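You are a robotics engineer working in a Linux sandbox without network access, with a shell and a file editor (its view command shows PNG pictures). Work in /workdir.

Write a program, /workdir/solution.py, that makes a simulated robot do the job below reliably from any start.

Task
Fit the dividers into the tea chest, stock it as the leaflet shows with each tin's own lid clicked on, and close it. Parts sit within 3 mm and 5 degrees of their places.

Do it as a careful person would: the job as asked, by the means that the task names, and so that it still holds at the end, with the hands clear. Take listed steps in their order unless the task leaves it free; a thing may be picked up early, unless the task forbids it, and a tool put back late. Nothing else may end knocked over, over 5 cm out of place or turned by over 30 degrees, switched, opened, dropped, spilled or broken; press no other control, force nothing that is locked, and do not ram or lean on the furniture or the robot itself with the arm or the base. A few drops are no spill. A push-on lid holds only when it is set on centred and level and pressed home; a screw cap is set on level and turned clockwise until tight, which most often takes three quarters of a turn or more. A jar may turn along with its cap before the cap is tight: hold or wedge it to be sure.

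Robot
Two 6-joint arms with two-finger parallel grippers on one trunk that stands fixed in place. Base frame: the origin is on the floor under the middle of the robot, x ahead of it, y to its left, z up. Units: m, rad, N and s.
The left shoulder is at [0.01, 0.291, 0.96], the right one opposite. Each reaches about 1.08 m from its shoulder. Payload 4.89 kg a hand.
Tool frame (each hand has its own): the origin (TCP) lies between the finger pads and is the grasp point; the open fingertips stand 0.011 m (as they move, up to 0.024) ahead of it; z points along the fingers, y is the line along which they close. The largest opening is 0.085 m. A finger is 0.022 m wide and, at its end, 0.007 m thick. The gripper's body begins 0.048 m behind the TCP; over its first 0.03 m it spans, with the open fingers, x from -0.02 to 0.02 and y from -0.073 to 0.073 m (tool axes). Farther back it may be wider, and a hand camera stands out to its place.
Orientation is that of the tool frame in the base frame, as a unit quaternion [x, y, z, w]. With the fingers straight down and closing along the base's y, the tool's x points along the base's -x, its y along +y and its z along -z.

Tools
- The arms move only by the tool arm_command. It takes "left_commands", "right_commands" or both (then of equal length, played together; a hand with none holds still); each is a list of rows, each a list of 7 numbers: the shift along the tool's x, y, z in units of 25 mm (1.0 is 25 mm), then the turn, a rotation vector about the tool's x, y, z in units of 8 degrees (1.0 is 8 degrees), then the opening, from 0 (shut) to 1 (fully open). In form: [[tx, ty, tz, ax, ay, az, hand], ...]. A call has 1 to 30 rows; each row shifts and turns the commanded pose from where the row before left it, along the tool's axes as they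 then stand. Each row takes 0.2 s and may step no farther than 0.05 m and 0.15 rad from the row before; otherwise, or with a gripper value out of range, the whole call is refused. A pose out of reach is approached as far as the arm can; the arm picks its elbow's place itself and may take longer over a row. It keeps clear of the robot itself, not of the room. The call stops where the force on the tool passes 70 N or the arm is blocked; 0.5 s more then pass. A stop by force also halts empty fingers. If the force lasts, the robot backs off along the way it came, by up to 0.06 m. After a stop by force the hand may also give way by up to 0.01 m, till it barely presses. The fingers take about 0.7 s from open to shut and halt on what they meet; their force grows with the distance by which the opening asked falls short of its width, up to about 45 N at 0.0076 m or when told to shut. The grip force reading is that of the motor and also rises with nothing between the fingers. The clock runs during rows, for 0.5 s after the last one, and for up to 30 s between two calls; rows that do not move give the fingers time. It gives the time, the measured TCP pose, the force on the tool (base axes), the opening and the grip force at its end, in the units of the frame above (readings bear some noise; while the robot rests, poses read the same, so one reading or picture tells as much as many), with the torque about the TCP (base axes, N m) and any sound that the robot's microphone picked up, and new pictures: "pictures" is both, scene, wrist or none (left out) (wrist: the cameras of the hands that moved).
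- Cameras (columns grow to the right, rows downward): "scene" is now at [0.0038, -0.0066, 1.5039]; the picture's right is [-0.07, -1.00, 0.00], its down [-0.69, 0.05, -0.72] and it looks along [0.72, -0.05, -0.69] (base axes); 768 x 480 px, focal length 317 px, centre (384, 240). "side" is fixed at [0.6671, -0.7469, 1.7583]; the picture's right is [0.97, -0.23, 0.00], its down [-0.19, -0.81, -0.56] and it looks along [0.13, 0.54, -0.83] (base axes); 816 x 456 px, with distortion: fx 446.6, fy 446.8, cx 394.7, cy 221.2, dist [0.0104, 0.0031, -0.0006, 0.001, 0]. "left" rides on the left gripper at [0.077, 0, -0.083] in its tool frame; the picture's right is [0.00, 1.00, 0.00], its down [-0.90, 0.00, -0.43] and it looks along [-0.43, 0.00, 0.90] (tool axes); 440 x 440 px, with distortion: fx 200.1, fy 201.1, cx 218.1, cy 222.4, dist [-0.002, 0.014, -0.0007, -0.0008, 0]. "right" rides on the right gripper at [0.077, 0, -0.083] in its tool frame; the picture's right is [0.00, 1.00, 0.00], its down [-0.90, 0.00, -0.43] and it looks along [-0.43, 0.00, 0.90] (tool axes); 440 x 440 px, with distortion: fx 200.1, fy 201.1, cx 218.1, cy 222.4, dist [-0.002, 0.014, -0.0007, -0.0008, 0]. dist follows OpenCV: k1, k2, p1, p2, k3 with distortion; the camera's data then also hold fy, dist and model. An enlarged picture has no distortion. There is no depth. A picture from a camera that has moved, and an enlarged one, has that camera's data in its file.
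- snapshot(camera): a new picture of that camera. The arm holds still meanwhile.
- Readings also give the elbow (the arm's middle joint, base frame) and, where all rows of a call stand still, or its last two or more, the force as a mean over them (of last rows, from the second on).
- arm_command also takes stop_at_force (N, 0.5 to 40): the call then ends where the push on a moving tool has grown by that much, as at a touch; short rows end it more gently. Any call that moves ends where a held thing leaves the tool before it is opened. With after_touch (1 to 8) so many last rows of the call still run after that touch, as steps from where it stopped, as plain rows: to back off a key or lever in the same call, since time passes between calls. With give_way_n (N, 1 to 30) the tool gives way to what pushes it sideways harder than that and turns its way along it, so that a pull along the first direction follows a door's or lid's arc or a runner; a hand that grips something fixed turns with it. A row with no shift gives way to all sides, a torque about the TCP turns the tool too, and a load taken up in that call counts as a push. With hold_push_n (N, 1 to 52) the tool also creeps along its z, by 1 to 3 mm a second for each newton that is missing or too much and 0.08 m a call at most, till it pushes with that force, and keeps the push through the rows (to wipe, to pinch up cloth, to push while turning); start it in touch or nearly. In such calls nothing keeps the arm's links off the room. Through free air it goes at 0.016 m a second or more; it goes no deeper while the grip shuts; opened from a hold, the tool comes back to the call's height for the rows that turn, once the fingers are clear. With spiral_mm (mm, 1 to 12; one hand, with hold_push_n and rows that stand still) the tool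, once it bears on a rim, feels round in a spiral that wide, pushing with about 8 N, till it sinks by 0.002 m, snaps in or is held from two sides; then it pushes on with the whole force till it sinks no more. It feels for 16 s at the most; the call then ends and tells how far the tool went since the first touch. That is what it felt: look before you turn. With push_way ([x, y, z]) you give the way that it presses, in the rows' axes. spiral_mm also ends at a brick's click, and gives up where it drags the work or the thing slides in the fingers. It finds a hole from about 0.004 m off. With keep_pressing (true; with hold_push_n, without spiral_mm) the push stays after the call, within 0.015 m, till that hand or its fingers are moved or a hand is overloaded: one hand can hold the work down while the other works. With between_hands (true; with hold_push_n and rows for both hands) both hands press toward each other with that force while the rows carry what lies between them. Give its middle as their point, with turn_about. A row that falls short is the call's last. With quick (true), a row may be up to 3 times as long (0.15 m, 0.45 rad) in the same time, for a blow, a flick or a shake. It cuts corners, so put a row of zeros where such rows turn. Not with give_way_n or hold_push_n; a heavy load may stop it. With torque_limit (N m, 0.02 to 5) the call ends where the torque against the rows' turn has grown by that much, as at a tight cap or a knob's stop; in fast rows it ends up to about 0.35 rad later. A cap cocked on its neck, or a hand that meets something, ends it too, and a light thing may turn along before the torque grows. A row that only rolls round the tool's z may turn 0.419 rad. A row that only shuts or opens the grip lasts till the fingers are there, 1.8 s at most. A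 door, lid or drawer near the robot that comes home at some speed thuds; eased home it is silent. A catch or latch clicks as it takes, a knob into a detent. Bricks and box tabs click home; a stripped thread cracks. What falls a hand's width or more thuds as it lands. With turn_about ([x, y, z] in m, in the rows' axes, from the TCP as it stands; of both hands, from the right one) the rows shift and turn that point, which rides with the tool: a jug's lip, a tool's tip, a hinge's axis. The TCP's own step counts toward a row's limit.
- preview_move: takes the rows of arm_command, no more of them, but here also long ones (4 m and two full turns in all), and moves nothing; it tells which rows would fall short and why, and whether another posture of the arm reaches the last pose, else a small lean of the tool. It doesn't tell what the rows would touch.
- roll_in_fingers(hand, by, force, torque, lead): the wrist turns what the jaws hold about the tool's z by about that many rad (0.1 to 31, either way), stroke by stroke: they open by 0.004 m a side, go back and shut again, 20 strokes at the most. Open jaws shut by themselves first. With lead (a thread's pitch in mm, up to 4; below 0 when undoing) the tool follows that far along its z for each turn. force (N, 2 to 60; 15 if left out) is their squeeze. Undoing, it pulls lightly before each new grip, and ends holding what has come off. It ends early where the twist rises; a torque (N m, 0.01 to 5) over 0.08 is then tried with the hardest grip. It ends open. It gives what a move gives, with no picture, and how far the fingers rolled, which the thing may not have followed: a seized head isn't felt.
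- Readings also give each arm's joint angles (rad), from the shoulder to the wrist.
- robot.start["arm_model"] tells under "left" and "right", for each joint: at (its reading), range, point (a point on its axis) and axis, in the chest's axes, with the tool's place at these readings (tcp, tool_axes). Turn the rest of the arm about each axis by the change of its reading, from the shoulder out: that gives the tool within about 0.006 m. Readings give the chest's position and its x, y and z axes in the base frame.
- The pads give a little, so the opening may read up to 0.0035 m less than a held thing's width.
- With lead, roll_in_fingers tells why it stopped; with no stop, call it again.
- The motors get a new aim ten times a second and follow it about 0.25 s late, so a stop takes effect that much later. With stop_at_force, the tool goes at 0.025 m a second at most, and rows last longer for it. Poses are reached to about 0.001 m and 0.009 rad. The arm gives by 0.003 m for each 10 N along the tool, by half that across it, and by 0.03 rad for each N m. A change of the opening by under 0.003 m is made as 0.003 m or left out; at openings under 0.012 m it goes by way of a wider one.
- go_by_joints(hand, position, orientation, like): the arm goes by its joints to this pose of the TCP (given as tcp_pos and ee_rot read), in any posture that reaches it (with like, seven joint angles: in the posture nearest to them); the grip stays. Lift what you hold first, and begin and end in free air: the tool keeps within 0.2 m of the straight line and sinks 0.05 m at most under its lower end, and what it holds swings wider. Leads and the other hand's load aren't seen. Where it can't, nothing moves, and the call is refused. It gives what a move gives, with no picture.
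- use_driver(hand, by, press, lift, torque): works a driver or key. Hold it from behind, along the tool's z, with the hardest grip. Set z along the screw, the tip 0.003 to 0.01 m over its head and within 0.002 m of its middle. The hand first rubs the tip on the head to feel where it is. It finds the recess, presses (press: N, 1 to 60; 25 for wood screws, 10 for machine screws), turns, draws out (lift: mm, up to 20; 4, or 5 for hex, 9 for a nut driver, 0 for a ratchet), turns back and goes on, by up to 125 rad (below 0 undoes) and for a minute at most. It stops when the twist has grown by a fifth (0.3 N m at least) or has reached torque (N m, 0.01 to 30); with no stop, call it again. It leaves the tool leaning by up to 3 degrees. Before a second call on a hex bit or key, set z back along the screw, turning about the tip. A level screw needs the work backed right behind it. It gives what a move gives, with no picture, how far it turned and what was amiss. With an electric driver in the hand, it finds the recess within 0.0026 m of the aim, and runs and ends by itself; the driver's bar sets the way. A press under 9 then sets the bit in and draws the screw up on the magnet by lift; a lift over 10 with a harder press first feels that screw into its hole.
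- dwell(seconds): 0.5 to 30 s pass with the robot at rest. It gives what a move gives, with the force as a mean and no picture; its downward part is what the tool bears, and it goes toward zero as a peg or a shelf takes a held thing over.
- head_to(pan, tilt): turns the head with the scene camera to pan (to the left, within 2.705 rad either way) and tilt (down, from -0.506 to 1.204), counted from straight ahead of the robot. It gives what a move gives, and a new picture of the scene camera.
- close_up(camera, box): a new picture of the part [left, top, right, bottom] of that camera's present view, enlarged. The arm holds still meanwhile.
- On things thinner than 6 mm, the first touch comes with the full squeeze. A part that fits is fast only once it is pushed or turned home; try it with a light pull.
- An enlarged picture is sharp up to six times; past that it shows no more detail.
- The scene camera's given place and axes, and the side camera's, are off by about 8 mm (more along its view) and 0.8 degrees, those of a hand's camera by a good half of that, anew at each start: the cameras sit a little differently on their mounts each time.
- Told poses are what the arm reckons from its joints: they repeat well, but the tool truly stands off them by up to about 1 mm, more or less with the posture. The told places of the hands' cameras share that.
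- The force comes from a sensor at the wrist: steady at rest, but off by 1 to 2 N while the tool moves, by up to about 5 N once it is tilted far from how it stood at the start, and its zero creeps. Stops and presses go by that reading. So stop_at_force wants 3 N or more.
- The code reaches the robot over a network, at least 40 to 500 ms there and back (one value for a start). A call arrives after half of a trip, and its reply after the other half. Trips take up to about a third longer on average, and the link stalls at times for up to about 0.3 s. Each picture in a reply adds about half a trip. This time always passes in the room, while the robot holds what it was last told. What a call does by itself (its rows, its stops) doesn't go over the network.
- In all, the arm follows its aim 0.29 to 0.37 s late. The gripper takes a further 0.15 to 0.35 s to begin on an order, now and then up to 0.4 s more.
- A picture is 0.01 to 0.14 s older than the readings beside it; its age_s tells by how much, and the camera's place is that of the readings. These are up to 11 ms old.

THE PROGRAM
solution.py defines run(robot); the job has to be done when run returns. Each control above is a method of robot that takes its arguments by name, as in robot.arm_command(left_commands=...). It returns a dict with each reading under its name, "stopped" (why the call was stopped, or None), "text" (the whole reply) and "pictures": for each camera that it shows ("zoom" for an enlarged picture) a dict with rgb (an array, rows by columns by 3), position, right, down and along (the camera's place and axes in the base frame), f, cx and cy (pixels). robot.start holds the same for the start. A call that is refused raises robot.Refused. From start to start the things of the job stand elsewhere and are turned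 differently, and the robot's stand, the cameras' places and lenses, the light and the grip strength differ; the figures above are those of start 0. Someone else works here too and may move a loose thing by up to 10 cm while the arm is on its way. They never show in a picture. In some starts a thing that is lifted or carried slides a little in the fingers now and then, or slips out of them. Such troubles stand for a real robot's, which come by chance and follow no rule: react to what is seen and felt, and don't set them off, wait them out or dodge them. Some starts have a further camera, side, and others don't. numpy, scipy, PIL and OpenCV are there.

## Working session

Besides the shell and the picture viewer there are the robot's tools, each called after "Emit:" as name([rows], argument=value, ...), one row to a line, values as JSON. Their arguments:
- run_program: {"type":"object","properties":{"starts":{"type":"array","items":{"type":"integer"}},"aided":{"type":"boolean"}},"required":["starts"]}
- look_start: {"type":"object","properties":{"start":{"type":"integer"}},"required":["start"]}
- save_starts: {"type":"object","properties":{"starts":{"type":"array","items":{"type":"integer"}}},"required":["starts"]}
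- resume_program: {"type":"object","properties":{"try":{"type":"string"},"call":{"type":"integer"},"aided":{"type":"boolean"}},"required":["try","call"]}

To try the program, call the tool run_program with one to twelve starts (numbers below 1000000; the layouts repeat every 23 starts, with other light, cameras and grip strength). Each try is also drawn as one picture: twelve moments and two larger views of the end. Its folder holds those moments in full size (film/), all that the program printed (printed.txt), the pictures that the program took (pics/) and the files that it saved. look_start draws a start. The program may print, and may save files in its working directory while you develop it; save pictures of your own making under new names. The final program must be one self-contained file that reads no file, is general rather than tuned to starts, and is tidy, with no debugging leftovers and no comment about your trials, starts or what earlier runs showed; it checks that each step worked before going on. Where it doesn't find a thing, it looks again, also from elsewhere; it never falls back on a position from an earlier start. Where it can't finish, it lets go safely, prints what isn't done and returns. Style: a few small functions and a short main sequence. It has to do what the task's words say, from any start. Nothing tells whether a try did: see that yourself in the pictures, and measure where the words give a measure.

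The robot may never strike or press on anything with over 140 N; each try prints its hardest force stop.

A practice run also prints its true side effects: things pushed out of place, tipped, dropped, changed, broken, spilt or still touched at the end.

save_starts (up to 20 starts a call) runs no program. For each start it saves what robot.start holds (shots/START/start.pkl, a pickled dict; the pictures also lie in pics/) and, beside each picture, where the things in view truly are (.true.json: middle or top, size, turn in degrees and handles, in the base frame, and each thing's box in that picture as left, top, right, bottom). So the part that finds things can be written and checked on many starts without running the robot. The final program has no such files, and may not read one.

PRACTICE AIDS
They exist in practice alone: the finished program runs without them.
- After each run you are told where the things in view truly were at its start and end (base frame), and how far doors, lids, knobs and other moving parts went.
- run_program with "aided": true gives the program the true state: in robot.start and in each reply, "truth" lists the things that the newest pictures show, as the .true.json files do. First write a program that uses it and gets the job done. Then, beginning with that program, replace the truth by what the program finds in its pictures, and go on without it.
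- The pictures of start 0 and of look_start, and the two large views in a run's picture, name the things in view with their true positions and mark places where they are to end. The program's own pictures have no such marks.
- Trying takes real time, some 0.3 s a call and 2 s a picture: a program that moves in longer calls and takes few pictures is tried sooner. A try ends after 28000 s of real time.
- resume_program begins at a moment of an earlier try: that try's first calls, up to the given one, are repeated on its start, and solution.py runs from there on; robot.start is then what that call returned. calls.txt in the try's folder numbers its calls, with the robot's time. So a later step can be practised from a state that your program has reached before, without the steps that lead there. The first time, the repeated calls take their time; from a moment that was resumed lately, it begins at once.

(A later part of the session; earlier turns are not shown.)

```bash
cd /workdir && cat src/p7*.py
```

```text
# ---------------------------------------------------------------- handling

def is_near(A, B, distance=12, angle=10):
    return np.less(gap(A, B), (distance, angle)).all()


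def take(bench, thing):
    """Goes over the thing, looks at it from there and grips it; gives the plan for it."""
    looked = None
    for _ in range(6):
        plan = Planner(bench, thing).best()
        arm = plan.arm
        bench.park(but=arm)
        if abs(arm.width - plan.opening) > 1:
            arm.set_width(plan.opening)
        above = arm.above(plan.tool, bench.known())
        if looked is arm and is_near(arm.pose, above):
            break
        arm.travel(above, bench.known())
        bench.check(arm.eye, thing)
        looked = arm
    else:
        raise Trouble(f'the {thing.name} does not stay put')
    arm.go(above)
    if arm.feel(plan.tool, 7) > 2.5:
        raise Trouble(f'the fingers met something on their way to the {thing.name}')
    if thing.shape is CARTON and plan.opening > 60:
        arm.set_width(57)
        if arm.opening > 58.3:
            raise Trouble(f'the {thing.name} lies on its side')
    arm.set_width(plan.jaws.width - plan.jaws.squeeze)
    if not -min(3.8, plan.jaws.squeeze - 1) < arm.opening - plan.jaws.width < 2:
        raise Trouble(f'the fingers did not close on the {thing.name}')
    arm.load, arm.jaws, arm.grip, thing.host = thing, plan.jaws, inv(plan.grasp), None
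    arm.grip[[0, 2], 3] = (inv(arm.pose) @ thing.pose)[[0, 2], 3]
    return plan


def check_grip(bench, arm):
    """Notes how the held thing sits in the fingers; gives how far it has slid."""
    thing = arm.load
    views, others = [bench.look_at(arm.eye, thing)], bench.known(thing)
    T, _ = refine(thing, thing.pose, views, others, freedom(thing.shape, (1, 0.15, 1), (0, 1, 0), arm.pose), 7, 6)
    seen = sighting(thing, T, views, others, freedom(thing.shape, (1, 1, 1), (0, 1, 0), arm.pose), 3, 6)
    if not seen.sure:
        raise Trouble(f'the {thing.name} does not show in the fingers')
    slid = shift(thing.shape, thing.pose, seen.pose)
    thing.pose, arm.grip = seen.pose, inv(arm.pose) @ seen.pose
    return slid


def hand_over(bench, giver):
    """Holds a flat divider out to the other hand, which takes it by its top edge; gives that hand's plan."""
    thing = giver.load
    tool, _, direct = Planner(bench, thing).onward(giver, True)
    if not direct:
        raise Trouble('the hands cannot meet')
    giver.travel(tool, bench.known())
    check_grip(bench, giver)
    thing.host = hand = Thing('hand', hand_shape(round(giver.opening), 4), pose=giver.pose)
    bench.things.append(hand)
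    try:
        plan = take(bench, thing)
    finally:
        bench.things.remove(hand)
    giver.release(giver.opening + 10)
    giver.go(giver.aim @ pose(-45 * Z))
    bench.park()
    return plan


def hover(bench, arm, final):
    """Carries the held thing over its goal and looks at both from there; gives what Planner.onward does."""
    thing, looked = arm.load, False
    for _ in range(6):
        tool, drop, final = Planner(bench, thing).onward(arm, final)
        above = arm.above(tool, bench.known())
        if looked and is_near(arm.pose, above):
            arm.go(above)
            return tool, drop, final
        arm.travel(above, bench.known())
        if final:
            bench.check(arm.eye, bench.chest)
        if check_grip(bench, arm) > 4 and thing in bench.dividers:
            final = False
        looked = True
    raise Trouble('the chest does not stay put')


def lower(bench, arm, tool, drop, final):
    """Feels the held thing's way down; tells whether it got far enough to be let go.

    A divider that misses a groove turns in the fingers with little force, so the twist is read once it should be in.
    """
    thing = arm.load
    if final and thing in bench.dividers:
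        twist = arm.twist
        if arm.feel(raised(tool, 56), 8) > 2.5 or abs(arm.twist - twist) > 0.25:
            return False
        arm.feel(raised(tool, -2.5), 12)
        return True
    beyond = 0 if drop > 0.5 else 2.5 if final else 6
    return arm.feel(raised(tool, -beyond), 6) - beyond + drop < max(thing.shape.drop, 9)


def set_down(bench, arm, final):
    """Puts the held thing into its seat, or else on the table, and lets go; tells whether it went into its seat."""
    thing = arm.load
    for final in (final, final and thing not in bench.dividers, False):
        tool, drop, final = hover(bench, arm, final)
        if lower(bench, arm, tool, drop, final):
            break
        arm.go(arm.above(arm.pose, bench.known()))
    else:
        raise Trouble(f'the {thing.name} met something on its way down')
    thing.pose = raised(tool, -drop) @ arm.grip
    arm.release(release_width(arm.jaws))
    arm.go(arm.above(arm.pose, bench.known()))
    return final


def press(bench, thing, point, force, motion=None):
    """Presses down on a point of the thing with the fingertips, and moves it along; to turn it, they are spread."""
    arm, width = bench.nearer(point), 0 if motion is None or gap(motion, pose())[1] < 1 else 28
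    T, cost = arm.aims(point)
    tips = carried(T, shell((-11, 11), (-7 - width / 2, 7 + width / 2), (fingertip(width),) * 2, 2)) - point
    weights = np.exp(tips[..., 2:].min(1, keepdims=True) - tips[..., 2:])
    lowest = (tips * weights).sum(1) / weights.sum(1)
    lowest[:, 2] = tips[..., 2].min(1)
    T = pose(-lowest) @ T
    cost += reach_cost(arm, T, point[2]) + gap(arm.pose, T)[1] / 200 + 10 * width * abs(T[:, 2, 1])
    cost[lacks(arm, raised(T, 3), cost, Ground(bench.known(thing), 1.5), [width]) > 0] = np.inf
    if not np.isfinite(cost.min()):
        raise Trouble(f'no way to press on the {thing.name}')
    tool = T[cost.argmin()]
    bench.park(but=arm)
    arm.set_width(width)
    arm.travel(arm.above(tool, bench.known(), 20), bench.known())
    arm.feel(raised(tool, -3), 4)
    if force > 20:
        arm.bear_down(force / 2)
    arm.bear_down(force, motion)
    arm.go(raised(arm.aim, 20))


def remedy(bench, thing):
    """The point, the force and the motion with which to press a thing into its exact place; None where it is there."""
    seat, top = nearest_twin(thing, bench.chest.pose @ thing.seat), thing.shape.top
    actual, wanted = carried(thing.pose, top), carried(seat, top)
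    middle, miss, proud = actual.mean(0), (wanted - actual).mean(0) * (1, 1, 0), (actual - wanted)[:, 2]
    high = carried(thing.pose, top - np.clip(top, -18, 18) * (1, 1, 0))[proud.argmax()]
    turn = turn_between(thing.pose, seat) * Z
    if proud.max() > 2.2:
        if thing in bench.dividers:
            return high, 20, None
        return high, 5, pose(4 * unit((high - middle) * (1, 1, 0)) if thing.shape is LID else miss)
    if thing.shape is CARTON and length(turn) > 3.3 * DEG:
        return middle, 5, pose(middle + miss, turn) @ pose(-middle)
    if length(miss) > 2.1 and thing.shape is not TIN:
        return middle - 8 * unit(miss), 5, pose(miss)
    return None


def settle(bench, thing):
    """Looks at a thing in the chest and sets it right with the fingertips; tells whether it then is in its place."""
    for _ in range(5):
        if not bench.inspect([thing]) or not is_placed(bench, thing):
            raise Trouble(f'the {thing.name} is not in its place')
        thing.host = bench.chest
        if not (push := remedy(bench, thing)):
            return True
        press(bench, thing, *push)
    return False


def is_placed(bench, thing):
    """Whether the thing is in or over its seat."""
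    seat = nearest_twin(thing, bench.chest.pose @ thing.seat)
    rise = (thing.at - seat[:3, 3])[2]
    return is_near(thing.pose, raised(seat, rise), 10, 20) and -5 < rise < (25 if thing in bench.dividers else 10)


def free_hands(bench):
    """Draws the hands back; what they hold is put on the table."""
    for arm in sorted(bench.arms, key=lambda arm: bool(arm.load)):
        if arm.load:
            try:
                set_down(bench, arm, False)
            except Trouble:
                if arm.load:
                    arm.feel(raised(arm.pose, -arm.load.corners[:, 2].min()), 5)
        if not is_near(arm.pose, arm.home):
            arm.release(max(arm.opening + 4, 14))
            arm.go(arm.above(arm.pose, bench.known(), 30))
    bench.park()


def find_again(bench, thing):
    """Draws the hands back and looks for the thing, first where it was last."""
    place = None
    for last in (False, False, True):
        try:
            free_hands(bench)
            place = place if thing.pose is None else thing.at
            thing.pose = thing.host = None
            bench.survey(but=thing)
            return bench.seek(thing, place)
        except Trouble:
            if last:
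                raise


def make_room(bench, thing):
    """Moves away the loose thing that stands most in the hand's way to this one; with none, draws this one nearer."""
    inward = bench.nearer(thing.at).base - thing.at
    approach, top = thing.at + 60 * unit(inward), thing.corners[:, 2].max()
    loose = [t for t in bench.known(thing) if t.shape.jaws and t.host is None and length(t.at - approach) < 100 + t.shape.radius]
    if loose:
        set_down(bench, take(bench, min(loose, key=lambda t: length(t.at - approach))).arm, False)
    elif top < 40:
        motion = pose(45 * unit(inward * (1, 1, 0)))
        press(bench, thing, np.r_[thing.at[:2], top], 5, motion)
        thing.pose = motion @ thing.pose
    else:
        raise Trouble(f'the {thing.name} is out of reach')


def bring(bench, thing):
    """Moves the thing to its seat or to a stop on its way; tells which."""
    try:
        plan = take(bench, thing)
    except NoRoom:
        make_room(bench, thing)
        return False
    upward = thing.pose[2, :3]
    if plan.jaws is not thing.shape.jaws[0]:
        plan = hand_over(bench, plan.arm)
    placed = set_down(bench, plan.arm, plan.final)
    if not placed and upward @ thing.pose[2, :3] < 0.7:
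        bench.seek(thing, thing.at)
    return placed


def fit(bench, thing):
    """Brings a thing to its seat, as often as it takes."""
    lost, placed = thing.pose is None, thing.host is bench.chest
    if not placed:
        bench.survey()
    for _ in range(12):
        if lost:
            find_again(bench, thing)
            lost, placed = False, is_placed(bench, thing)
        try:
            if placed or bring(bench, thing):
                if settle(bench, thing):
                    return
                bench.seek(thing, thing.at)
            placed = False
        except Trouble:
            lost = True
    thing.host = None
    raise Trouble(f'the {thing.name} could not be fitted')


# ---------------------------------------------------------------- the job

def prepare(bench):
    """Finds the table and the things on it, and how the cameras really sit."""
    bench.park()
    bench.find_table()
    bench.survey()
    if bench.chest.pose is None:
        bench.seek(bench.chest)
    bench.find_front(bench.calibrate())
    bench.find_table()
    bench.survey()
    for thing in bench.things:
        if thing.pose is None and thing is not bench.rack:
            bench.seek(thing)


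def lay_out(bench):
    """Gives each thing its seat as the leaflet shows it; gives the tins, lids and cartons in the order of their fitting."""
    tin_colours, carton_colours = bench.read_leaflet()
    bench.dividers[0].seat, bench.cover.seat = pose(-7 * Z), pose(50 * Z)
    for divider, x in zip(bench.dividers[1:], (-58, 0, 58)):
        divider.seat = pose((x, 0, -7), 90 * DEG * Z)
    for x, tin, carton in zip(CELLS, tin_colours, carton_colours):
        bench.tins[tin].seat, bench.lids[tin].seat = pose((0.993 * x, 28.4, -1)), pose((x, 29, 25.5))
        bench.cartons[carton].seat = pose((x, -29, 1))
    return ([kind[tin_colours[i]] for i in (0, 3, 1, 2)] for kind in (bench.tins, bench.lids)), \
        [bench.cartons[carton_colours[i]] for i in (1, 2, 0, 3)]


def close_tin(bench, tin, lid):
    """Sets the lid on its tin and presses it till it is heard to click."""
    seat, snaps = lid.seat.copy(), bench.snaps
    lid.seat[:2, 3] = (tin.seat + inv(bench.chest.pose) @ tin.pose)[:2, 3] / 2
    for force in (32, 45, 45):
        fit(bench, lid)
        if bench.snaps > snaps:
            break
        press(bench, lid, carried(lid.pose, LID.top).mean(0), force)
    lid.seat = seat
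    if bench.snaps == snaps:
        print(f'The {lid.name} was pressed home, but not heard to click.')


def review(bench, things):
    """Looks over the things in the chest once more, and sets right what has shifted."""
    seen = bench.inspect(things)
    for thing in things:
        if thing not in seen or remedy(bench, thing):
            fit(bench, thing)


def stock(bench):
    prepare(bench)
    (tins, lids), cartons = lay_out(bench)
    for thing in bench.dividers + tins:
        fit(bench, thing)
    for tin, lid in zip(tins, lids):
        close_tin(bench, tin, lid)
    for carton in cartons:
        fit(bench, carton)
    review(bench, lids + cartons)
    fit(bench, bench.cover)


def run(robot):
    bench = Bench(robot)
    for step in (stock, free_hands):
        try:
            step(bench)
        except (Trouble, robot.Refused) as trouble:
            left = [t.name for t in bench.things if t.shape.jaws and t.host is not bench.chest]
            print(f'Stopped: {trouble}. Not in place: {", ".join(left) or "nothing"}.')
```

```bash
cd /workdir && cat src/p5*.py src/p6*.py
```

```text
# ---------------------------------------------------------------- the bench

WORK_AREA = grid((560, 1150), (-640, 700), (0, 80))
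LID_MARKS = [(-21, 3), (-5, -1), (11, -5), (27, -9)]                    # on the leaflet, step 5
CARTON_MARKS = [(107, -8), (123.5, -12), (140, -16), (156, -20)]        # step 6


class Bench:
    """The arms, the cameras and what is known of the things on the table."""

    def __init__(self, robot):
        self.robot, self.head, self.arms = robot, Eye(robot, 'scene'), [Arm(robot, 'left'), Arm(robot, 'right')]
        self.chest, self.leaflet = Thing('tea chest', CHEST, 'wood'), Thing('leaflet', LEAFLET, 'paper')
        self.cover, self.rack = Thing('tea chest lid', COVER, 'wood'), Thing('rack', Shape([RACK_BASE]), 'wood')
        self.dividers = [Thing('long divider', LONG, 'tan', host=self.rack)]
        self.dividers += [Thing(f'short divider {n}', SHORT, 'tan', host=self.rack) for n in (1, 2, 3)]
        self.cartons = {c: Thing(f'{c} tea bag carton', CARTON, c) for c in CARTON_COLOURS}
        self.tins = {c: Thing(f'{c} tea tin', TIN, c) for c in TIN_COLOURS}
        self.lids = {c: Thing(f'{c} tin lid', LID, c) for c in TIN_COLOURS}
        self.things = [self.chest, self.leaflet, self.cover, self.rack, *self.dividers,
                       *self.cartons.values(), *self.tins.values(), *self.lids.values()]
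        self.table, self.room = None, Thing('room', None)

    @property
    def snaps(self):
        return sum(arm.snaps for arm in self.arms)

    def known(self, *but):
        return [t for t in self.things + [self.room] if t.pose is not None and t not in but]

    def put(self, thing, T):
        """Notes the thing's new pose; what sits in it goes along."""
        for rider in self.known():
            if rider.host is thing:
                rider.pose = T @ inv(thing.pose) @ rider.pose
        thing.pose = T

    def on_table(self, points, margin=0):
        return ((points[..., :2] > self.table[0] + margin) & (points[..., :2] < self.table[1] - margin)).all(-1)

    def look(self, eye, points):
        view = eye.look(points, [arm.hand for arm in self.arms if eye.arm in (None, arm)])
        if eye.table is None:
            bare = grid(np.arange(640, 1000, 8), np.arange(-400, 500, 8), [0])
            bare = bare[view.inside(view.project(bare)) & ~view.hidden(bare, self.known(), 12)]
            eye.table = commonest(pick(view.rgb, view.project(bare)))
        return view

    def look_at(self, eye, thing, margin=12):
        return self.look(eye, around(thing, margin))

    def park(self, but=None):
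        for arm in self.arms:
            if arm is not but and not arm.load and gap(arm.pose, arm.home)[0] > 20:
                arm.travel(arm.home, self.known())

    def nearer(self, place):
        return min(self.arms, key=lambda arm: length((place - arm.base)[:2]))

    def find_table(self):
        self.head.picture = self.robot.head_to(pan=0.04, tilt=0.62)['pictures']['scene']
        view = self.look(self.head, WORK_AREA)
        _, labels, stats, centres = cv2.connectedComponentsWithStats(cv2.erode(np.uint8(view.share('table') > 0.6), np.ones((5, 5))))
        areas = stats[:, cv2.CC_STAT_AREA] * (np.arange(len(stats)) > 0) * (view.onto(centres, 0)[:, 0] > 650)
        top = view.onto(np.argwhere(areas[labels] > 0.06 * areas.max())[:, ::-1], 0)
        (near, right, _), far = top.min(0), top[:, 0].max()
        self.room.shape, self.room.pose = room_shape(near, right, far), np.eye(4)
        self.table = np.array([(near - 25, right - 25), (far - 90, WORK_AREA[:, 1].max())])

    def find(self, thing, views, near=None):
        """The best sighting of the thing on the table, at its known pose or elsewhere; None where there is none."""
        others, ways = [t for t in self.known(thing) if t.host is not thing], freedom(thing.shape)
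        blocked, false = Ground([t for t in others if t.host is None], 4), []

        def allowed(points):
            close = True if near is None else length((points - near)[..., :2]) < 160
            fresh = np.all([length((points - place)[..., :2]) > 40 for place in false], 0)
            return self.on_table(points) & close & fresh & (blocked.at(points) == 0)

        found = [] if thing.pose is None else [sighting(thing, thing.pose, views, self.known(thing), ways)]
        for attempt in range(3):
            if any(s.sure if attempt == 2 else s.clear for s in found):
                break
            if (T := search(thing, views, others, allowed, thing.shape.rests[0])) is not None:
                found += [sighting(thing, T, views, others, ways, reach) for reach in (4, 4 + thing.shape.radius / 6)]
                false += [T[:3, 3]] * attempt
        found = [s for s in found if s.fill > 0.1 and s.edges > 0.3 and self.on_table(s.pose[:3, 3])]
        return max(found, key=lambda s: s.worth, default=None)

    def find_freely(self, thing, views):
        """The best sighting of the thing, however it lies, also in a cell of the chest; None where there is no sure one."""
        others = self.known(thing)
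        starts = [search_freely(thing, views, others, self.on_table, rest) for rest in thing.shape.rests]
        starts += [self.chest.pose @ t.seat for t in self.things if t.shape is thing.shape and t.seat is not None]
        found = [sighting(thing, T, views, others, freedom(thing.shape, *ANY_WAY), reach)
                 for T in starts if T is not None for reach in (3, 7)]
        best = max((s for s in found if s.sure), key=lambda s: s.worth, default=None)
        flat = best and sighting(thing, thing.shape.lying(best.pose), views, others, freedom(thing.shape))
        return flat if flat and flat.sure and flat.worth > best.worth - 0.15 else best

    def find_rack(self, views):
        """Finds the rack by the dividers that stand in it."""
        members = [(d, slot) for d, slot in zip(self.dividers, RACK_SLOTS) if d.host is self.rack]
        whole = Thing('rack', rack_shape([(d.shape.parts[0], slot) for d, slot in members]), 'tan' if members else 'wood', self.rack.pose)
        for thing in [self.rack] + [d for d, _ in members]:
            thing.pose = None
        seen = self.find(whole, views)
        self.rack.pose = seen.pose if seen else whole.pose
        for divider, slot in members if self.rack.pose is not None else []:
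            divider.pose = self.rack.pose @ pose(slot)

    def survey(self, but=None):
        """Looks over the table with the head's camera and notes what has moved."""
        self.park()
        views = [self.look(self.head, WORK_AREA)]
        for thing in self.things:
            if thing is self.rack:
                self.find_rack(views)
            elif thing.host is None and thing is not but and (seen := self.find(thing, views)):
                if thing.pose is None or length(seen.pose[:3, 3] - thing.at) > 7:
                    self.put(thing, nearest_twin(thing, seen.pose))

    def check(self, eye, thing):
        """Looks at a thing that should be about where it was, and notes its exact pose; gives the view."""
        if thing.host is self.rack:
            view = self.look(eye, np.concatenate([t.corners for t in self.known() if t.host is self.rack]) + 15 * Z)
            self.find_rack([view])
        else:
            view = self.look_at(eye, thing, 20)
        seen = sighting(thing, thing.pose, [view], self.known(thing), freedom(thing.shape), 6)
        if thing.host is None and not seen.clear:
            found = self.find(thing, [self.look_at(e, thing, 130) for e in (eye, self.head)], near=thing.at)
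            if found and (not seen.sure or shift(thing.shape, seen.pose, nearest_twin(thing, found.pose)) > 8):
                seen = found
        if not seen.sure:
            raise Trouble(f'the {thing.name} is not where it was')
        self.put(thing, nearest_twin(thing, seen.pose))
        return view

    def tour(self, place, leans, distance):
        """Brings the nearer hand's camera over the place, leaning sideways by each of these shares; yields it there."""
        arm = self.nearer(place)
        self.park(but=arm)
        outward = unit((place - arm.base) * (1, 1, 0))
        for lean in leans:
            sight = unit(lean * np.cross(Z, outward) + 0.15 * outward - Z)
            arm.travel(arm.viewpoint(place, distance, self.known(), lambda T: 12 * length(
                unit(place - (T @ arm.eye.mount)[:, :3, 3]) - sight) + gap(arm.pose, T)[1] / 100), self.known())
            yield arm.eye

    def views_around(self, place, leans, reach):
        """Views of the table around a place; none where the hand cannot get there."""
        points = place + grid((-reach, reach), (-reach, reach), [0])
        try:
            return [self.look(eye, points) for eye in self.tour(place, leans, 150 + reach)]
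        except NoRoom:
            return []

    def inspect(self, things):
        """Looks from two sides at things in the chest and notes how they lie; gives those that are clearly seen."""
        wide, close, found = [], [], []
        for eye in self.tour((self.chest.at + np.mean([t.at for t in things], 0)) / 2, (-0.35, 0.35), 230):
            wide.append(self.check(eye, self.chest))
            close.append(self.look(eye, np.concatenate([around(t, 10) for t in things])))
        chest, _ = refine(self.chest, self.chest.pose, wide, self.known(self.chest), freedom(CHEST, *ANY_WAY), 2)
        for thing in things:
            seen = sighting(thing, thing.pose, close, self.known(thing), freedom(thing.shape, *ANY_WAY), 5)
            if seen.sure:
                thing.pose = self.chest.pose @ inv(chest) @ seen.pose
                found.append(thing)
        return found

    def hints(self, thing):
        """Places where the thing's colour shows: in the head's view, then in the hands' all over the table."""
        self.park()
        for place in [None, *grid((720, 950), (-380, -120, 140, 400), [0])]:
            views = [self.look(self.head, WORK_AREA)] if place is None else self.views_around(place, [0], 200)
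            T = search(thing, views, self.known(thing), self.on_table, thing.shape.rests[0])
            if T is not None and colour_fit(thing, views, self.known(thing))(T)[0] > 0:
                yield T[:3, 3]

    def seek(self, thing, place=None):
        """Finds a thing from close by, at the place or wherever else it lies."""
        thing.pose, thing.host, reach = None, None, 80 + thing.shape.radius
        for place in chain([] if place is None else [place], self.hints(thing)):
            for _ in range(2):
                views = self.views_around(np.r_[place[:2], 30], (-0.45, 0, 0.45), reach)
                if not (seen := views and self.find_freely(thing, views)):
                    break
                moved, place = length((seen.pose[:3, 3] - place)[:2]), seen.pose[:3, 3]
                if moved < 70:
                    break
            if seen:
                thing.pose = seen.pose
                if thing.shape.marks:
                    votes = mark_votes(thing, views, self.known(thing))
                    thing.pose = thing.pose @ thing.shape.flips[0] if votes[1] > votes[0] else thing.pose
                thing.host = self.chest if BOX.holds(carried(inv(self.chest.pose), place[None]) * (1, 1, 0), 0)[0] else None
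                return
        raise Trouble(f'the {thing.name} is nowhere to be seen')

    def sight_chest(self, view):
        """The chest's pose as this view alone has it, with all its six freedoms."""
        others = self.known(self.chest)
        T = search(self.chest, [view], others, lambda p: length((p - self.chest.at)[..., :2]) < 130, CHEST.rests[0])
        starts = [self.chest.pose] + ([] if T is None else 2 * [nearest_twin(self.chest, T)])
        T, _ = max((refine(self.chest, T, [view], [], freedom(CHEST, (1, 1, 1), (0.1, 0.1, 0.4)), 20) for T in starts),
                   key=lambda fit: fit[1])
        T, _ = refine(self.chest, T, [view], [], freedom(CHEST, *ANY_WAY), 3)
        return refine(self.chest, T, [view], [], 3 * freedom(CHEST, *ANY_WAY), 0)

    def view_chest(self, arm, distance, liking):
        arm.travel(arm.viewpoint(self.chest.at, distance, self.known(), liking), self.known())
        return self.look_at(arm.eye, self.chest, 25)

    def calibrate(self):
        """Finds how the cameras really sit by looking at the chest from several sides; gives those views."""
        for _ in range(3):
            views = [self.look_at(self.head, self.chest, 40)]
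            for arm in self.arms:
                views += [self.view_chest(arm, distance, lambda T: 4 * abs(arm.posture(T)[1] - roll))
                          for roll, distance in zip(np.linspace(-2.2, 2.2, 6), (300, 190) * 3)]
                self.park()
            fits = [(view, *self.sight_chest(view)) for view in views]
            fits = [(view, T) for view, T, edges in fits if edges > 0.5]
            enough = all(sum(view.eye is eye for view, _ in fits) >= n for eye, n in
                         [(self.head, 1)] + [(arm.eye, 4) for arm in self.arms])
            if enough and (T := solve_mounts(self.chest.pose, fits)) is not None:
                self.chest.pose = T
                return views
            self.survey()
        raise Trouble('the views of the chest do not agree')

    def find_front(self, views):
        """Turns the chest's frame so that its label is on the -y side."""
        for side in (1, -1, 1, -1, None):
            front, back = mark_votes(self.chest, views, self.known(self.chest))
            if abs(front - back) > 0.3:
                self.chest.pose = self.chest.pose @ spin(Z, 180 * (back > front))
                return
            if side:
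                arm = self.arms[0]
                views.append(self.view_chest(arm, 270, lambda T: 8 * abs(
                    unit((T @ arm.eye.mount)[:, :3, 3] - self.chest.at) @ self.chest.pose[:3, 1] - 0.7 * side)))
        raise Trouble("the chest's label does not show")

    def read_leaflet(self):
        """The colours of the tins and of the cartons, from left to right as the leaflet has them."""
        spots = grid(np.arange(-4, 5, 2), np.arange(-2, 5, 2))
        sheet = np.array([[(x + dx, y + dy, 0) for dx, dy in spots] for x, y in LID_MARKS + CARTON_MARKS])
        self.park()
        for eye in chain([self.head], self.tour((self.leaflet.pose @ SLANT)[:3, 3], (0, 0.3, -0.3), 380)):
            view = self.look_at(eye, self.leaflet)
            self.leaflet.pose = sighting(self.leaflet, self.leaflet.pose, [view], self.known(self.leaflet), freedom(LEAFLET), 10).pose
            pixels = view.project(carried(self.leaflet.pose @ SLANT, sheet))
            rows = [read_row(view, pixels[:4], TIN_COLOURS), read_row(view, pixels[4:], CARTON_COLOURS)]
            if all(rows):
                return rows
        raise Trouble('the leaflet cannot be read')


def read_row(view, marks, colours):
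    """The colours in the order in which the marks show them; None where that is not clear."""
    shares = np.array([pick(view.share(c), marks).mean(1) for c in colours]).T
    places, order = linear_sum_assignment(-shares)
    return [colours[i] for i in order] if np.sort(shares[places, order])[1] > 0.25 else None


def around(thing, margin):
    return (thing.corners[:, None] + grid((-margin, margin), (-margin, margin), [0])).reshape(-1, 3)


def nearest_twin(thing, T):
    """Of the poses that look like T, the one nearest to the thing's known pose."""
    if thing.pose is None:
        return T
    twins = T @ thing.shape.twins
    return twins[length(turn_between(thing.pose, twins)).argmin()]


# ---------------------------------------------------------------- planning

@lru_cache
def grasps(shape, jaws):
    """The tool poses, in the thing's frame, that hold it by these faces; and a cost that is low for a sure hold."""
    tip = fingertip(jaws.width) * Z
    tips = grid(jaws.places, [0], spread(jaws.zs[0] - 3, jaws.zs[1] + 3, np.clip(np.ptp(jaws.zs) / 14, 0.7, 2.5)))
    tools = (pose(tips)[:, None] @ spin(Y, range(0, 360, 5 if shape is LID else 10)) @ pose(-tip)).reshape(-1, 4, 4)
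    face = grid(spread(*jaws.xs, 3), [0], spread(*jaws.zs, 1))
    on_pad = carried(inv(tools), face) - tip
    touching = (abs(on_pad[..., 0]) < 9.5) & (on_pad[..., 2] < 0)
    low, high = (np.where(touching[..., None], on_pad, none) for none in (99, -99))
    low, high = low.min(1), high.max(1)
    hold = np.minimum(length((high - low)[:, ::2]), -low[:, 2])
    good = (hold > min(6, 0.42 * np.ptp(jaws.zs))) & (low[:, 2] > -27)
    lever = abs(touching[good] @ face[:, 0]) / touching[good].sum(1)
    tools = (jaws.turns.reshape(-1, 1, 4, 4) @ tools[good]).reshape(-1, 4, 4)
    costs = 25 / np.minimum(hold[good], 20) + abs(low + high)[good, 0] / 28 + np.minimum(lever / 3, 3)
    hand = hand_points(jaws.width + 4)
    hand = hand[length(hand) < 80]
    clear = [not any(part.holds(carried(T, hand), 1.5).any() for part in shape.parts) for T in tools]
    return tools[clear], np.resize(costs, len(tools))[clear]


def release_width(jaws):
    return max(jaws.width + 2.5, 14)


def reach_cost(arm, T, bottom):
    """The cost of bringing the tool to these poses, and of lifting from there what reaches down to bottom."""
    tilt = slope(-T[..., :3, 2])
    cost, able = np.full(tilt.shape, np.inf), tilt < 62
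    cost[able] = (tilt[able] / 25) ** 2 + sum(arm.posture(raised(T[able], lift))[0] for lift in (0, max(105 - bottom, 30)))
    return cost


def lacks(arm, T, cost, ground, widths, limit=0):
    """How far the poses that are within reach have to rise to be clear at all the openings; exact up to the limit."""
    lack, able = np.full(cost.shape, np.inf), np.isfinite(cost)
    points = np.concatenate([hand_edges(width) for width in widths])
    tips = points[points[:, 2] > points[:, 2].max() - 0.1]
    lack[able] = ground.lack(carried(T[able], tips)) + 1.2
    able &= lack <= limit
    if able.any():
        lack[able] = np.concatenate([arm.lack(ground, some, points) + 1.2 for some in np.array_split(T[able], 1 + able.sum() // 500)])
    return lack


@dataclass
class Plan:
    """How an arm takes a thing; grasp is the tool's pose in the thing's frame, final that it goes straight to its seat."""
    cost: float
    arm: Arm = None
    jaws: Jaws = None
    grasp: np.ndarray = None
    tool: np.ndarray = None
    opening: float = 0
    final: bool = False


class Planner:
    """Plans the handling of one thing among the others as they lie."""

    def __init__(self, bench, thing):
        self.bench, self.thing, self.shape, self.upright = bench, thing, thing.shape, slope(thing.pose[:3, 2]) < 45
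        self.tight, self.wide = (Ground(bench.known(thing), margin) for margin in (0.7, 4))
        self.room = cv2.distanceTransform(np.uint8(self.wide.heights == 0), cv2.DIST_L2, 3) * self.wide.cell
        self.seats = bench.chest.pose @ thing.seat @ self.shape.twins
        self.finisher = bench.nearer(self.seats[0, :3, 3])

    def takings(self, arm, jaws):
        """For each grasp: the cost, the tool's pose and the opening of the best way to take the thing by it."""
        tools, own = grasps(self.shape, jaws)
        T = self.thing.pose @ self.shape.twins @ tools[:, None]
        cost = own[:, None] + reach_cost(arm, T, self.thing.corners[:, 2].min()) + gap(arm.pose, T)[1] / 300
        openings = np.zeros(cost.shape)
        for play, ground, extra in ((16, self.wide, 0), (10, self.tight, 1.5), (4, self.tight, 2)):
            open_still = np.where(openings == 0, cost, np.inf)
            cost[openings == 0] += extra
            openings[lacks(arm, T, open_still, ground, (jaws.width, jaws.width + play)) <= 0] = jaws.width + play
        cost[openings == 0] = np.inf
        best = np.arange(len(T)), cost.argmin(1)
        return cost[best], T[best], openings[best]

    def placings(self, arm, jaws, tools, goals):
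        """For each grasp: the cost of the best way to bring the thing to a goal, that goal, and the drop to it."""
        T, final = goals @ tools[:, None], goals is self.seats
        cost = reach_cost(arm, T, carried(goals[0], self.shape.corners)[:, 2].min()) + gap(arm.pose, T)[1] / 600
        if arm.load and length((self.thing.pose - goals[0])[:2, 3]) < 30:
            cost += 4 * (gap(arm.pose, T)[1] > 12)
        ground, limit = self.tight if final else self.wide, self.shape.drop
        drop = np.maximum(lacks(arm, T, cost, ground, [release_width(jaws) - 1.5], limit), 0)
        cost += np.where(drop <= limit, 8 * (drop / limit) ** 2 + drop / (20 if final else 2), np.inf)
        best = np.arange(len(T)), cost.argmin(1)
        return cost[best], goals[best[1]], drop[best]

    def free_spots(self, arms, rests):
        """Finds room within reach of all these arms for the thing lying in these ways; gives the cost and the best poses."""
        spots, half = grid(np.arange(600, 1000, 12), np.arange(-450, 500, 12), [0]), self.shape.parts[0].half
        spine = np.outer(spread(-1, 1, 0.25), (half[0] - half[1]) * X)
        points = spots[:, None, None] + carried(rests, spine)
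        room = self.room[self.wide.cells(points)].min(-1) - length(self.shape.corners[:, None] - spine).min(1).max()
        cost = length(spots - self.thing.at) / 300 + sum(np.maximum(length((spots - arm.base)[:, :2]) - 800, 0) / 30 for arm in arms)
        cost = cost[:, None] + np.maximum((40 if self.upright else 130) - room, 0) / 12 + 100 * (room < 8) + 200 * ~self.bench.on_table(points, 115).all(-1)
        return cost.min(), (pose(spots[cost.argmin(0)]) @ rests)[cost.min(0) < cost.min() + 2.5]

    def ways_on(self, arm, jaws):
        """Where the arm may bring the thing, best first, as costs and poses.

        That is its seat; the table, upright, on its side or as it is; or, for a divider held flat, the other hand.
        """
        if jaws is not self.shape.jaws[0]:
            cost, spots = self.free_spots(self.bench.arms, spin(X, [-45 * arm.mirror[1]]))
            yield min(cost, 10) + 10, raised(spots, 170) @ self.shape.twins
            rests = []
        else:
            yield 0 if self.upright else np.inf, self.seats
            rests = list(zip(self.shape.rests, (4, 20)))
        twins = self.shape.twins[::max(1, len(self.shape.twins) // 4)]
        for rest, extra in rests + [(self.shape.standing(pose(-self.thing.at) @ self.thing.pose), 60)]:
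            cost, spots = self.free_spots({arm, self.finisher}, spin(Z, range(0, 360, 15)) @ rest)
            yield cost + extra, (spots[:, None] @ twins).reshape(-1, 4, 4)

    def best(self):
        """The cheapest plan: straight to the seat, or else to a stop from where it is easier to get there."""
        best, jaws = Plan(np.inf), self.shape.jaws[0]
        tools, own = grasps(self.shape, jaws)
        last = (own + (slope(-tools[:, :3, 2]) / 25) ** 2 + self.placings(self.finisher, jaws, tools, self.seats)[0]).min()
        for arm in sorted((arm for arm in self.bench.arms if not arm.load), key=lambda arm: length(arm.base - self.thing.at)):
            for jaws in self.shape.jaws:
                costs, tools, openings = self.takings(arm, jaws)
                for extra, goals in self.ways_on(arm, jaws):
                    totals = costs + extra + (0 if goals is self.seats else last)
                    for some in np.array_split(np.argsort(totals), 1 + len(totals) // 100):
                        if totals[some[0]] >= best.cost:
                            break
                        totals[some] += self.placings(arm, jaws, grasps(self.shape, jaws)[0][some], goals)[0]
                        i = some[totals[some].argmin()]
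                        if totals[i] < best.cost:
                            best = Plan(totals[i], arm, jaws, grasps(self.shape, jaws)[0][i], tools[i], openings[i], goals is self.seats)
        if best.arm is None:
            raise NoRoom(f'no way to take the {self.thing.name}')
        return best

    def onward(self, arm, direct):
        """For the held thing: the tool's pose in which to let it go, its drop, and whether that is the direct way on."""
        grasp = inv(arm.grip)
        for way, (_, goals) in enumerate(self.ways_on(arm, arm.jaws)):
            if way or direct:
                cost, goal, drop = self.placings(arm, arm.jaws, grasp[None], goals)
                if np.isfinite(cost[0]):
                    return raised(goal[0] @ grasp, drop[0]), drop[0], not way
        raise Trouble(f'no way to set the {self.thing.name} down')
```

```bash
cd /workdir && cat src/p3*.py
```

```text
# ---------------------------------------------------------------- seeing

# Colours against the table's, in logarithms: red - green, blue - green, brightness.
PALETTE = {'table': [(0, 0, 0), (0, 0, -0.4)],
           'white': [(-0.07, 0.13, 0.85), (-0.07, 0.14, 0.45), (-0.05, 0.09, 0.1)],
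           'dark': [(-0.06, 0.12, -1.0), (0.03, 0.08, -1.3)],
           'wood': [(0.24, -0.11, -0.45), (0.24, -0.11, -0.9), (0.36, -0.32, -0.85), (0.37, -0.3, -1.4)],
           'tan': [(0.12, -0.2, 0.1), (0.13, -0.23, -0.25), (0.15, -0.26, -0.65)],
           'tea': [(0.11, 0.07, -0.75), (-0.17, -0.22, -0.65)],
           'red': [(1.05, -0.03, -0.85), (0.9, 0.12, -0.45), (0.55, 0.03, -0.55)],
           'yellow': [(0.12, -1.15, -0.25), (0.1, -0.75, -0.2)],
           'green': [(-0.62, -0.35, -0.65), (-0.37, -0.17, -0.3)],
           'blue': [(-0.5, 0.69, -0.55), (-0.25, 0.5, -0.5)],
           'orange': [(0.54, -0.74, -0.4), (0.47, -0.48, -0.1), (0.32, -0.22, 0.15)],
           'teal': [(-0.85, 0.19, -0.4), (-0.48, 0.13, -0.45), (-0.27, 0.07, -0.55)],
           'purple': [(0.26, 0.74, -0.35), (0.15, 0.45, -0.35)]}
COLOURS = list(PALETTE)
ANY_WAY = (1, 1, 1), (1, 1, 1)


def camera_pose(picture):
    axes = np.array([picture[name] for name in ('right', 'down', 'along')]).T
    return pose(1000 * np.asarray(picture['position']) - TABLE_TOP, Rotation.from_matrix(axes).as_rotvec())


def colour_shares(shades):
    """How likely each colour of the palette is, for pixels given against the table's colour."""
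    red, green, blue = np.moveaxis(np.log(shades + 0.1), -1, 0)
    a, b, light = red - green, blue - green, (red + green + blue) / 3 - 0.1
    likelihoods = []
    for samples in PALETTE.values():
        total = 0
        for a0, b0, light0 in samples:
            depth = np.hypot(a0, b0)
            c, s = np.float32((a0 / depth, b0 / depth) if depth else (1, 0))
            along, across = np.float32((0.03 + 0.15 * depth, 0.03 + 0.06 * depth))
            miss = ((c * a + s * b - float(depth)) / along) ** 2 + ((c * b - s * a) / across) ** 2
            total = total + (1 + (miss + ((light - light0) / 0.28) ** 2) / 8) ** -5.5 / (along * across)
        likelihoods.append(total)
    return np.array(likelihoods) / np.sum(likelihoods, 0)


def commonest(pixels):
    """The colour around which most of the pixels lie."""
    red, green, blue = np.log(pixels + 5).T
    tones = np.column_stack([red - green, blue - green, (red + green + blue) / 12])
    peak = np.median(tones, 0)
    for width in (0.1, 0.06, 0.05, 0.05, 0.05):
        weights = np.exp(-0.5 * (length(tones - peak) / width) ** 2)
        peak = weights @ tones / weights.sum()
    return np.float32(weights @ pixels / weights.sum())


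class View:
    """A picture with its camera, and the parts of the hand that may be in the way."""

    def __init__(self, picture, eye, blockers=()):
        self.eye, self.told, self.blockers = eye, camera_pose(picture), list(blockers)
        self.f, self.centre = picture['f'], np.array([picture['cx'], picture['cy']]) - 0.5
        self.rgb = np.asarray(picture['rgb'], np.float32)
        self.size = np.array(self.rgb.shape[1::-1])
        self.tones = cv2.GaussianBlur(self.rgb, (0, 0), 0.8)
        self.shares = None

    @property
    def pose(self):
        return self.told @ self.eye.error

    def project(self, points):
        q = (points - self.pose[:3, 3]) @ self.pose[:3, :3]
        return self.f * q[..., :2] / np.maximum(q[..., 2:], 1) + self.centre

    def inside(self, pixels, border=0):
        return ((pixels >= border) & (pixels <= self.size - 1 - border)).all(-1)

    def onto(self, pixels, height):
        """Where the pixels' rays meet a level plane."""
        rays = np.column_stack([(pixels - self.centre) / self.f, np.ones(len(pixels))]) @ self.pose[:3, :3].T
        return self.pose[:3, 3] + rays * ((height - self.pose[2, 3]) / np.minimum(rays[:, 2], -1e-3))[:, None]

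    def share(self, colour):
        if self.shares is None:
            self.shares = colour_shares(cv2.GaussianBlur(self.rgb, (0, 0), 1) / self.eye.table)
        return self.shares[COLOURS.index(colour)]

    def evidence(self, colour, others):
        """1 where the colour shows, -1 on the bare table, a little under 0 where something else does."""
        if colour == 'tea':
            return sum(map(self.share, ('tea', 'wood', 'tan', 'dark', 'green'))) - 0.3 - 0.7 * self.share('table')
        if colour == 'paper':
            return self.evidence('white', [])
        if colour == 'stock':
            return 0.3 + 0.7 * self.share('wood') - 1.3 * self.share('table')
        taken = np.zeros(self.rgb.shape[:2], np.uint8)
        for thing in others:
            for part in thing.shape.parts if thing.colour == colour else thing.shape.shows.get(colour, []):
                pixels = np.clip(self.project(carried(thing.pose, part.corners)), -9999, 9999)
                cv2.fillConvexPoly(taken, cv2.convexHull(pixels.astype(np.int32)), 1)
        taken = cv2.dilate(taken, np.ones((5, 5)))
        return 1.3 * self.share(colour) * (1 - taken) - 0.3 - 0.7 * self.share('table')

    def hidden(self, points, things, grow):
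        """Which points lie behind the things or the hand."""
        hidden = np.zeros(len(points), bool)
        for thing in list(things) + self.blockers:
            local = carried(inv(thing.pose), np.vstack([self.pose[:3, 3], points]))
            for part in thing.shape.parts:
                hidden |= part.hides(local[0], local[1:], grow)
        return hidden


class Eye:
    """A camera on the head or on a hand, with its mounting error and the table's colour as it sees it."""

    def __init__(self, robot, name, arm=None):
        self.robot, self.name, self.arm, self.picture = robot, name, arm, robot.start['pictures'][name]
        self.mount = inv(arm.pose) @ camera_pose(self.picture) if arm else None
        self.error, self.table = np.eye(4), None
        self.trust, self.blur = (1, 0.6) if arm else (0.25, 1)

    def look(self, points, blockers=()):
        """A picture enlarged around the points."""
        camera = self.arm.pose @ self.mount if self.arm else camera_pose(self.picture)
        q = carried(inv(camera @ self.error), points)
        size = np.array(self.picture['rgb'].shape[1::-1])
        pixels = q[:, :2] / np.maximum(q[:, 2:], 10) * self.picture['f'] + (self.picture['cx'], self.picture['cy'])
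        low, high = np.clip(pixels.min(0), 0, size), np.clip(pixels.max(0), 0, size)
        half = np.clip(((high - low) / size).max(), 1 / 6, 1) * size / 2
        middle = np.clip((low + high) / 2, half, size - half)
        reply = self.robot.close_up(camera=self.name, box=[round(v) for v in (*(middle - half), *(middle + half))])
        return View(reply['pictures']['zoom'], self, blockers)


def pick(image, pixels):
    """The image between its pixels; 0 outside it."""
    flat = pixels.reshape(-1, 2).astype(np.float32)
    maps = np.resize(flat, (len(flat) // 1000 + 1, 1000, 2))
    values = cv2.remap(image, maps, None, cv2.INTER_LINEAR).reshape(-1, *image.shape[2:])
    return values[:len(flat)].reshape(pixels.shape[:-1] + image.shape[2:])


def freedom(shape, shifts=(1, 1, 0), turns=(0, 0, 1), axes=np.eye(4)):
    """The ways a thing may move, as a matrix that maps unit steps to shifts and turns of about 1 mm."""
    R, none = axes[:3, :3], np.zeros((3, 3))
    return np.block([[R * shifts, none], [none, R * turns / shape.radius]])


def shift(shape, A, B):
    """Roughly how far a thing's points move between two poses."""
    distance, angle = gap(A, B)
    return distance + 0.6 * shape.radius * angle * DEG


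def colour_fit(thing, views, others, at=None):
    """A function that scores poses by the area of the right colour that they cover, and gives the area in view.

    With a pose at, what the other things would hide there is left out.
    """
    shape, layers = thing.shape, []
    for view in views:
        free = True if at is None else ~view.hidden(carried(at, shape.skin), others, 0)
        layers += [(view, free & (shape.paint == paint), view.evidence(paint or thing.colour, others if at is None else []))
                   for paint in np.unique(shape.paint) if (free & (shape.paint == paint)).any()]

    def score(T):
        total, seen = 0, 0
        for view, chosen, evidence in layers:
            eye = (inv(T) @ view.pose)[..., None, :3, 3]
            areas = np.maximum((unit(eye - shape.skin[chosen]) * shape.areas[chosen]).sum(-1), 0)
            pixels = view.project(carried(T, shape.skin[chosen]))
            total, seen = total + (areas * pick(evidence, pixels)).sum(-1), seen + (areas * view.inside(pixels)).sum(-1)
        return total, seen
    return score


def climb(score, seeds, ways, stride, finest=0.5):
    """Improves the best seeds by random steps that shrink; gives the best pose and its score."""
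    poses, scores = seeds, np.concatenate([score(some) for some in np.array_split(seeds, 1 + len(seeds) // 700)])
    for count, size in zip(np.geomspace(30, 3, 12).astype(int), np.geomspace(stride, finest, 12)):
        poses = poses[np.argsort(-scores)[:count]]
        twists = size * RANDOM.standard_normal((len(poses), 240 // len(poses), 6)) @ ways.T
        twists[:, 0] = 0
        tries = nudged(poses[:, None], twists)
        results = score(tries)
        poses, scores = tries[np.arange(len(poses)), results.argmax(1)], results.max(1)
    return poses[scores.argmax()], scores.max()


class Edges:
    """Points on a thing's edges at pose T, with the picture's contrast within reach (mm) across them."""

    def __init__(self, view, thing, T, others, reach):
        eye = (inv(T) @ view.pose)[:3, 3]
        points, tangents = map(np.concatenate, zip(*(part.contours(eye) for part in thing.shape.outline)))
        world = carried(T, points)
        pixels = view.project(world)
        keep = view.inside(pixels, 6) & ~view.hidden(world, others, 1)
        keep &= ~np.any([part.hides(eye, points, -0.3) for part in thing.shape.parts], 0)
        self.view, self.points, self.pixels = view, points[keep], pixels[keep]
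        self.scales = ((world[keep] - view.pose[:3, 3]) @ view.pose[:3, 2]) / view.f
        along = unit(view.project(carried(T, self.points + tangents[keep])) - self.pixels)
        self.normals = along[:, ::-1] * (1, -1)
        self.span = int(min(reach / self.scales.min(initial=9), 60)) + 4
        strips = self.pixels[:, None, None] + np.arange(-4, 5, 2)[:, None] * along[:, None, None] \
            + np.arange(-self.span, self.span + 1)[:, None, None] * self.normals[:, None, None]
        tones = pick(view.tones, strips).mean(2)
        contrast = length(np.diff(tones, axis=1)) / (25 + tones.mean((1, 2)))[:, None]
        before, peak, after = contrast[:, :-2], contrast[:, 1:-1], contrast[:, 2:]
        apex = (after - before) / np.maximum(4 * peak - 2 * after - 2 * before, 1e-6)
        self.places = np.arange(1.5 - self.span, self.span - 1) + np.clip(apex, -0.5, 0.5)
        self.peaks = np.where((peak >= before) & (peak > after), peak ** 2 / (peak ** 2 + 0.06 ** 2), 0)
        blur = max(1, view.eye.blur / self.scales.min(initial=9))
        bell = -0.5 * (np.arange(-int(3 * blur), int(3 * blur) + 1) / blur) ** 2
        self.ridges = np.exp(grey_dilation(np.log(self.peaks + 1e-6), structure=bell[None])) if keep.any() else self.peaks

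    def offsets(self, T):
        return ((self.view.project(carried(T, self.points)) - self.pixels) * self.normals).sum(-1)

    def score(self, T):
        column = np.clip(np.rint(self.offsets(T) + self.span - 1.5), 0, 2 * self.span - 3).astype(int)
        return self.ridges[np.arange(len(self.points)), column].sum(-1)

    def misses(self, T, spread):
        """How far (mm) each point is from the edge it fits best, and how well it does."""
        misses = (self.offsets(T)[:, None] - self.places) * self.scales[:, None]
        worth = self.peaks * np.exp(-0.5 * misses ** 2 / (spread ** 2 + 0.25 * self.scales[:, None] ** 2))
        best = np.arange(len(misses)), worth.argmax(1)
        return misses[best], worth[best]

    def rates(self, T):
        """How the misses change with a twist of the thing."""
        C, world = self.view.pose, carried(T, self.points)
        q = (world - C[:3, 3]) @ C[:3, :3]
        g = np.column_stack([self.normals, -(self.normals * q[:, :2]).sum(1) / q[:, 2]]) @ C[:3, :3].T
        return np.hstack([g, np.cross(world - T[:3, 3], g)])


def adjust(T, edges, ways, stiffness):
    """Moves the pose till the edges agree best, against a spring that holds it where it was."""
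    start, moved = T, np.zeros(6)
    for spread in (1.5, 1, 0.7, 0.5, 0.4, 0.4):
        normal, pull = (1 + stiffness) * np.eye(6), -stiffness * moved
        for e in edges:
            (misses, weights), rates = e.misses(T, spread), e.rates(T) @ ways
            weighted = rates.T * weights * e.view.eye.trust
            normal, pull = normal + weighted @ rates, pull - weighted @ misses
        moved += np.linalg.solve(normal, pull)
        T = nudged(start, ways @ moved)
    return T


def refine(thing, T, views, others, ways, reach=4, loyalty=0):
    """Fits the pose to the edges in the views; gives it and how well the edges then agree (0 to 1).

    The pose jumps only where that brings more than loyalty points onto edges.
    """
    start = T

    def score(U):
        moved = shift(thing.shape, start, U)
        return sum(e.score(U) * e.view.eye.trust ** 0.5 for e in edges) - 0.1 * moved - loyalty * np.minimum(moved / 2.5, 1)

    if reach:
        edges = [Edges(view, thing, T, others, 2 * reach) for view in views]
        seeds = nudged(T, np.linspace(0, 0.6 * reach, 600)[:, None] * RANDOM.standard_normal((600, 6)) @ ways.T)
        T, _ = climb(score, seeds, ways, reach / 3, 0.15)
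    edges = [Edges(view, thing, T, others, 3) for view in views]
    T = adjust(T, edges, ways, loyalty / 2)
    agreement = np.concatenate([e.misses(T, 0.5)[1] for e in edges])
    return T, agreement.sum() / max(len(agreement), 30)


def solve_mounts(T, sightings):
    """Notes the cameras' mounting errors from where each view saw the chest; gives its pose, or None where they disagree."""
    eyes = list({id(view.eye): view.eye for view, _ in sightings}.values())
    play = np.array([6, 6, 10, 0.01, 0.01, 0.01])
    points = grid(spread(-125, 125, 50), spread(-67, 67, 50), (-37, 37))
    seen = np.array([carried(inv(view.pose) @ U, points) for view, U in sightings])
    weights = np.array([view.inside(view.project(carried(U, points))) for view, U in sightings])[..., None]

    def misses(x):
        chest = nudged(T, np.array([x[0], x[1], 0, 0, 0, x[2] / 100]))
        errors = [pose(e[:3], e[3:]) for e in x[3:].reshape(-1, 6) * play]
        q = np.array([carried(inv(view.told @ errors[eyes.index(view.eye)]) @ chest, points) for view, _ in sightings])
        return weights * (q * seen[..., 2:] / q[..., 2:] - seen), chest, errors

    x = least_squares(lambda x: np.r_[misses(x)[0].ravel(), 0.7 * x[3:]], np.zeros(3 + 6 * len(eyes))).x
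    left, chest, errors = misses(x)
    if length(left).mean(1).max() > 2:
        return None
    for eye, error in zip(eyes, errors):
        eye.error = error
    return chest


def search(thing, views, others, allowed, rest):
    """The pose, lying as rest does, that fits the thing's colour best; None where the colour does not show."""
    fit, seeds = colour_fit(thing, views, others), []
    for view in views:
        pixels = np.argwhere(view.evidence(thing.colour, others) > 0.4)[:, ::-1]
        if len(pixels) > 10:
            places = view.onto(RANDOM.choice(pixels, 20000), (rest @ pose(thing.shape.skin.mean(0)))[2, 3]) * (1, 1, 0)
            seeds += list(places[allowed(places)][:int(25 * thing.shape.radius) // len(views)])
    if not seeds:
        return None
    seeds = pose(seeds) @ spin(Z, RANDOM.uniform(0, 360, len(seeds))) @ rest
    return climb(lambda T: fit(T)[0] - 1e6 * ~allowed(T[..., :3, 3]), seeds, freedom(thing.shape), 4 + thing.shape.radius / 8)[0]


def search_freely(thing, views, others, allowed, rest):
    """Like search, for a thing that may lean or lie on others; it takes views from several sides."""
    shape, fit, points = thing.shape, colour_fit(thing, views, others), [np.zeros((0, 3))]
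    evidence = [view.evidence(thing.colour, others) for view in views]
    for view, image in zip(views, evidence):
        if len(pixels := np.argwhere(image > 0.4)[:, ::-1]) > 10:
            points.append(view.onto(RANDOM.choice(pixels, 6000), RANDOM.uniform(0, 125, 6000)))
    points = np.concatenate(points)
    points = points[allowed(points)]
    if len(points) < 20:
        return None
    support = sum(pick(image, view.project(points)) for view, image in zip(views, evidence))
    points = RANDOM.choice(points[np.argsort(-support)[:len(points) // 6]], 3000)
    seeds = spin(Z, RANDOM.uniform(0, 360, 3000)) @ pose(turn=RANDOM.normal(0, (0.45, min(0.45, 20 / shape.radius), 0), (3000, 3))) @ rest
    seeds = pose(points) @ seeds @ pose(-RANDOM.choice(shape.skin, 3000) * 0.8)

    def score(T):
        sunk = np.maximum(-carried(T, shape.corners)[..., 2].min(-1), 0)
        return fit(T)[0] - 100 * sunk
    ways = freedom(shape, *ANY_WAY)
    best = climb(score, seeds, ways, 3 + shape.radius / 12, 1)[0]
    return climb(score, nudged(best, RANDOM.normal(0, 3, (300, 6)) @ ways.T), ways, 2, 0.3)[0]


@dataclass
class Sighting:
    """A pose with the share of its outline that has the right colour, and the agreement of its edges."""
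    pose: np.ndarray
    fill: float
    edges: float

    @property
    def worth(self):
        return self.fill + self.edges

    @property
    def sure(self):
        return self.fill > 0.1 and self.edges > 0.4 and self.worth > 0.8

    @property
    def clear(self):
        return self.fill > 0.35 and self.edges > 0.7


def sighting(thing, T, views, others, ways, reach=4, loyalty=0):
    T, edges = refine(thing, T, views, others, ways, reach, loyalty)
    score, area = colour_fit(thing, views, others, T)(T)
    return Sighting(T, score / max(area, 100), edges)


def mark_votes(thing, views, others):
    """For the thing's pose and its flips: whether the marks show where they then would be; 0 where out of sight."""
    on, beside, facing = thing.shape.marks
    votes = np.zeros(1 + len(thing.shape.flips))
    for i, T in enumerate([thing.pose] + [thing.pose @ flip for flip in thing.shape.flips]):
        for view in views:
            spots = carried(T, np.stack([on, beside]))
            pixels, slant = view.project(spots), unit(view.pose[:3, 3] - spots[0]) @ T[:3, :3] @ facing
            seen = (slant > 0.1) & (view.inside(pixels, 2) & ~view.hidden(spots.reshape(-1, 3), others, 2).reshape(2, -1)).all(0)
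            marked, plain = np.log(pick(view.tones, pixels) + 8)
            votes[i] += (seen * np.minimum(3 * slant, 1) * np.clip(length(marked - plain) / 0.22 - 1, -1, 1)).mean()
    return votes
```

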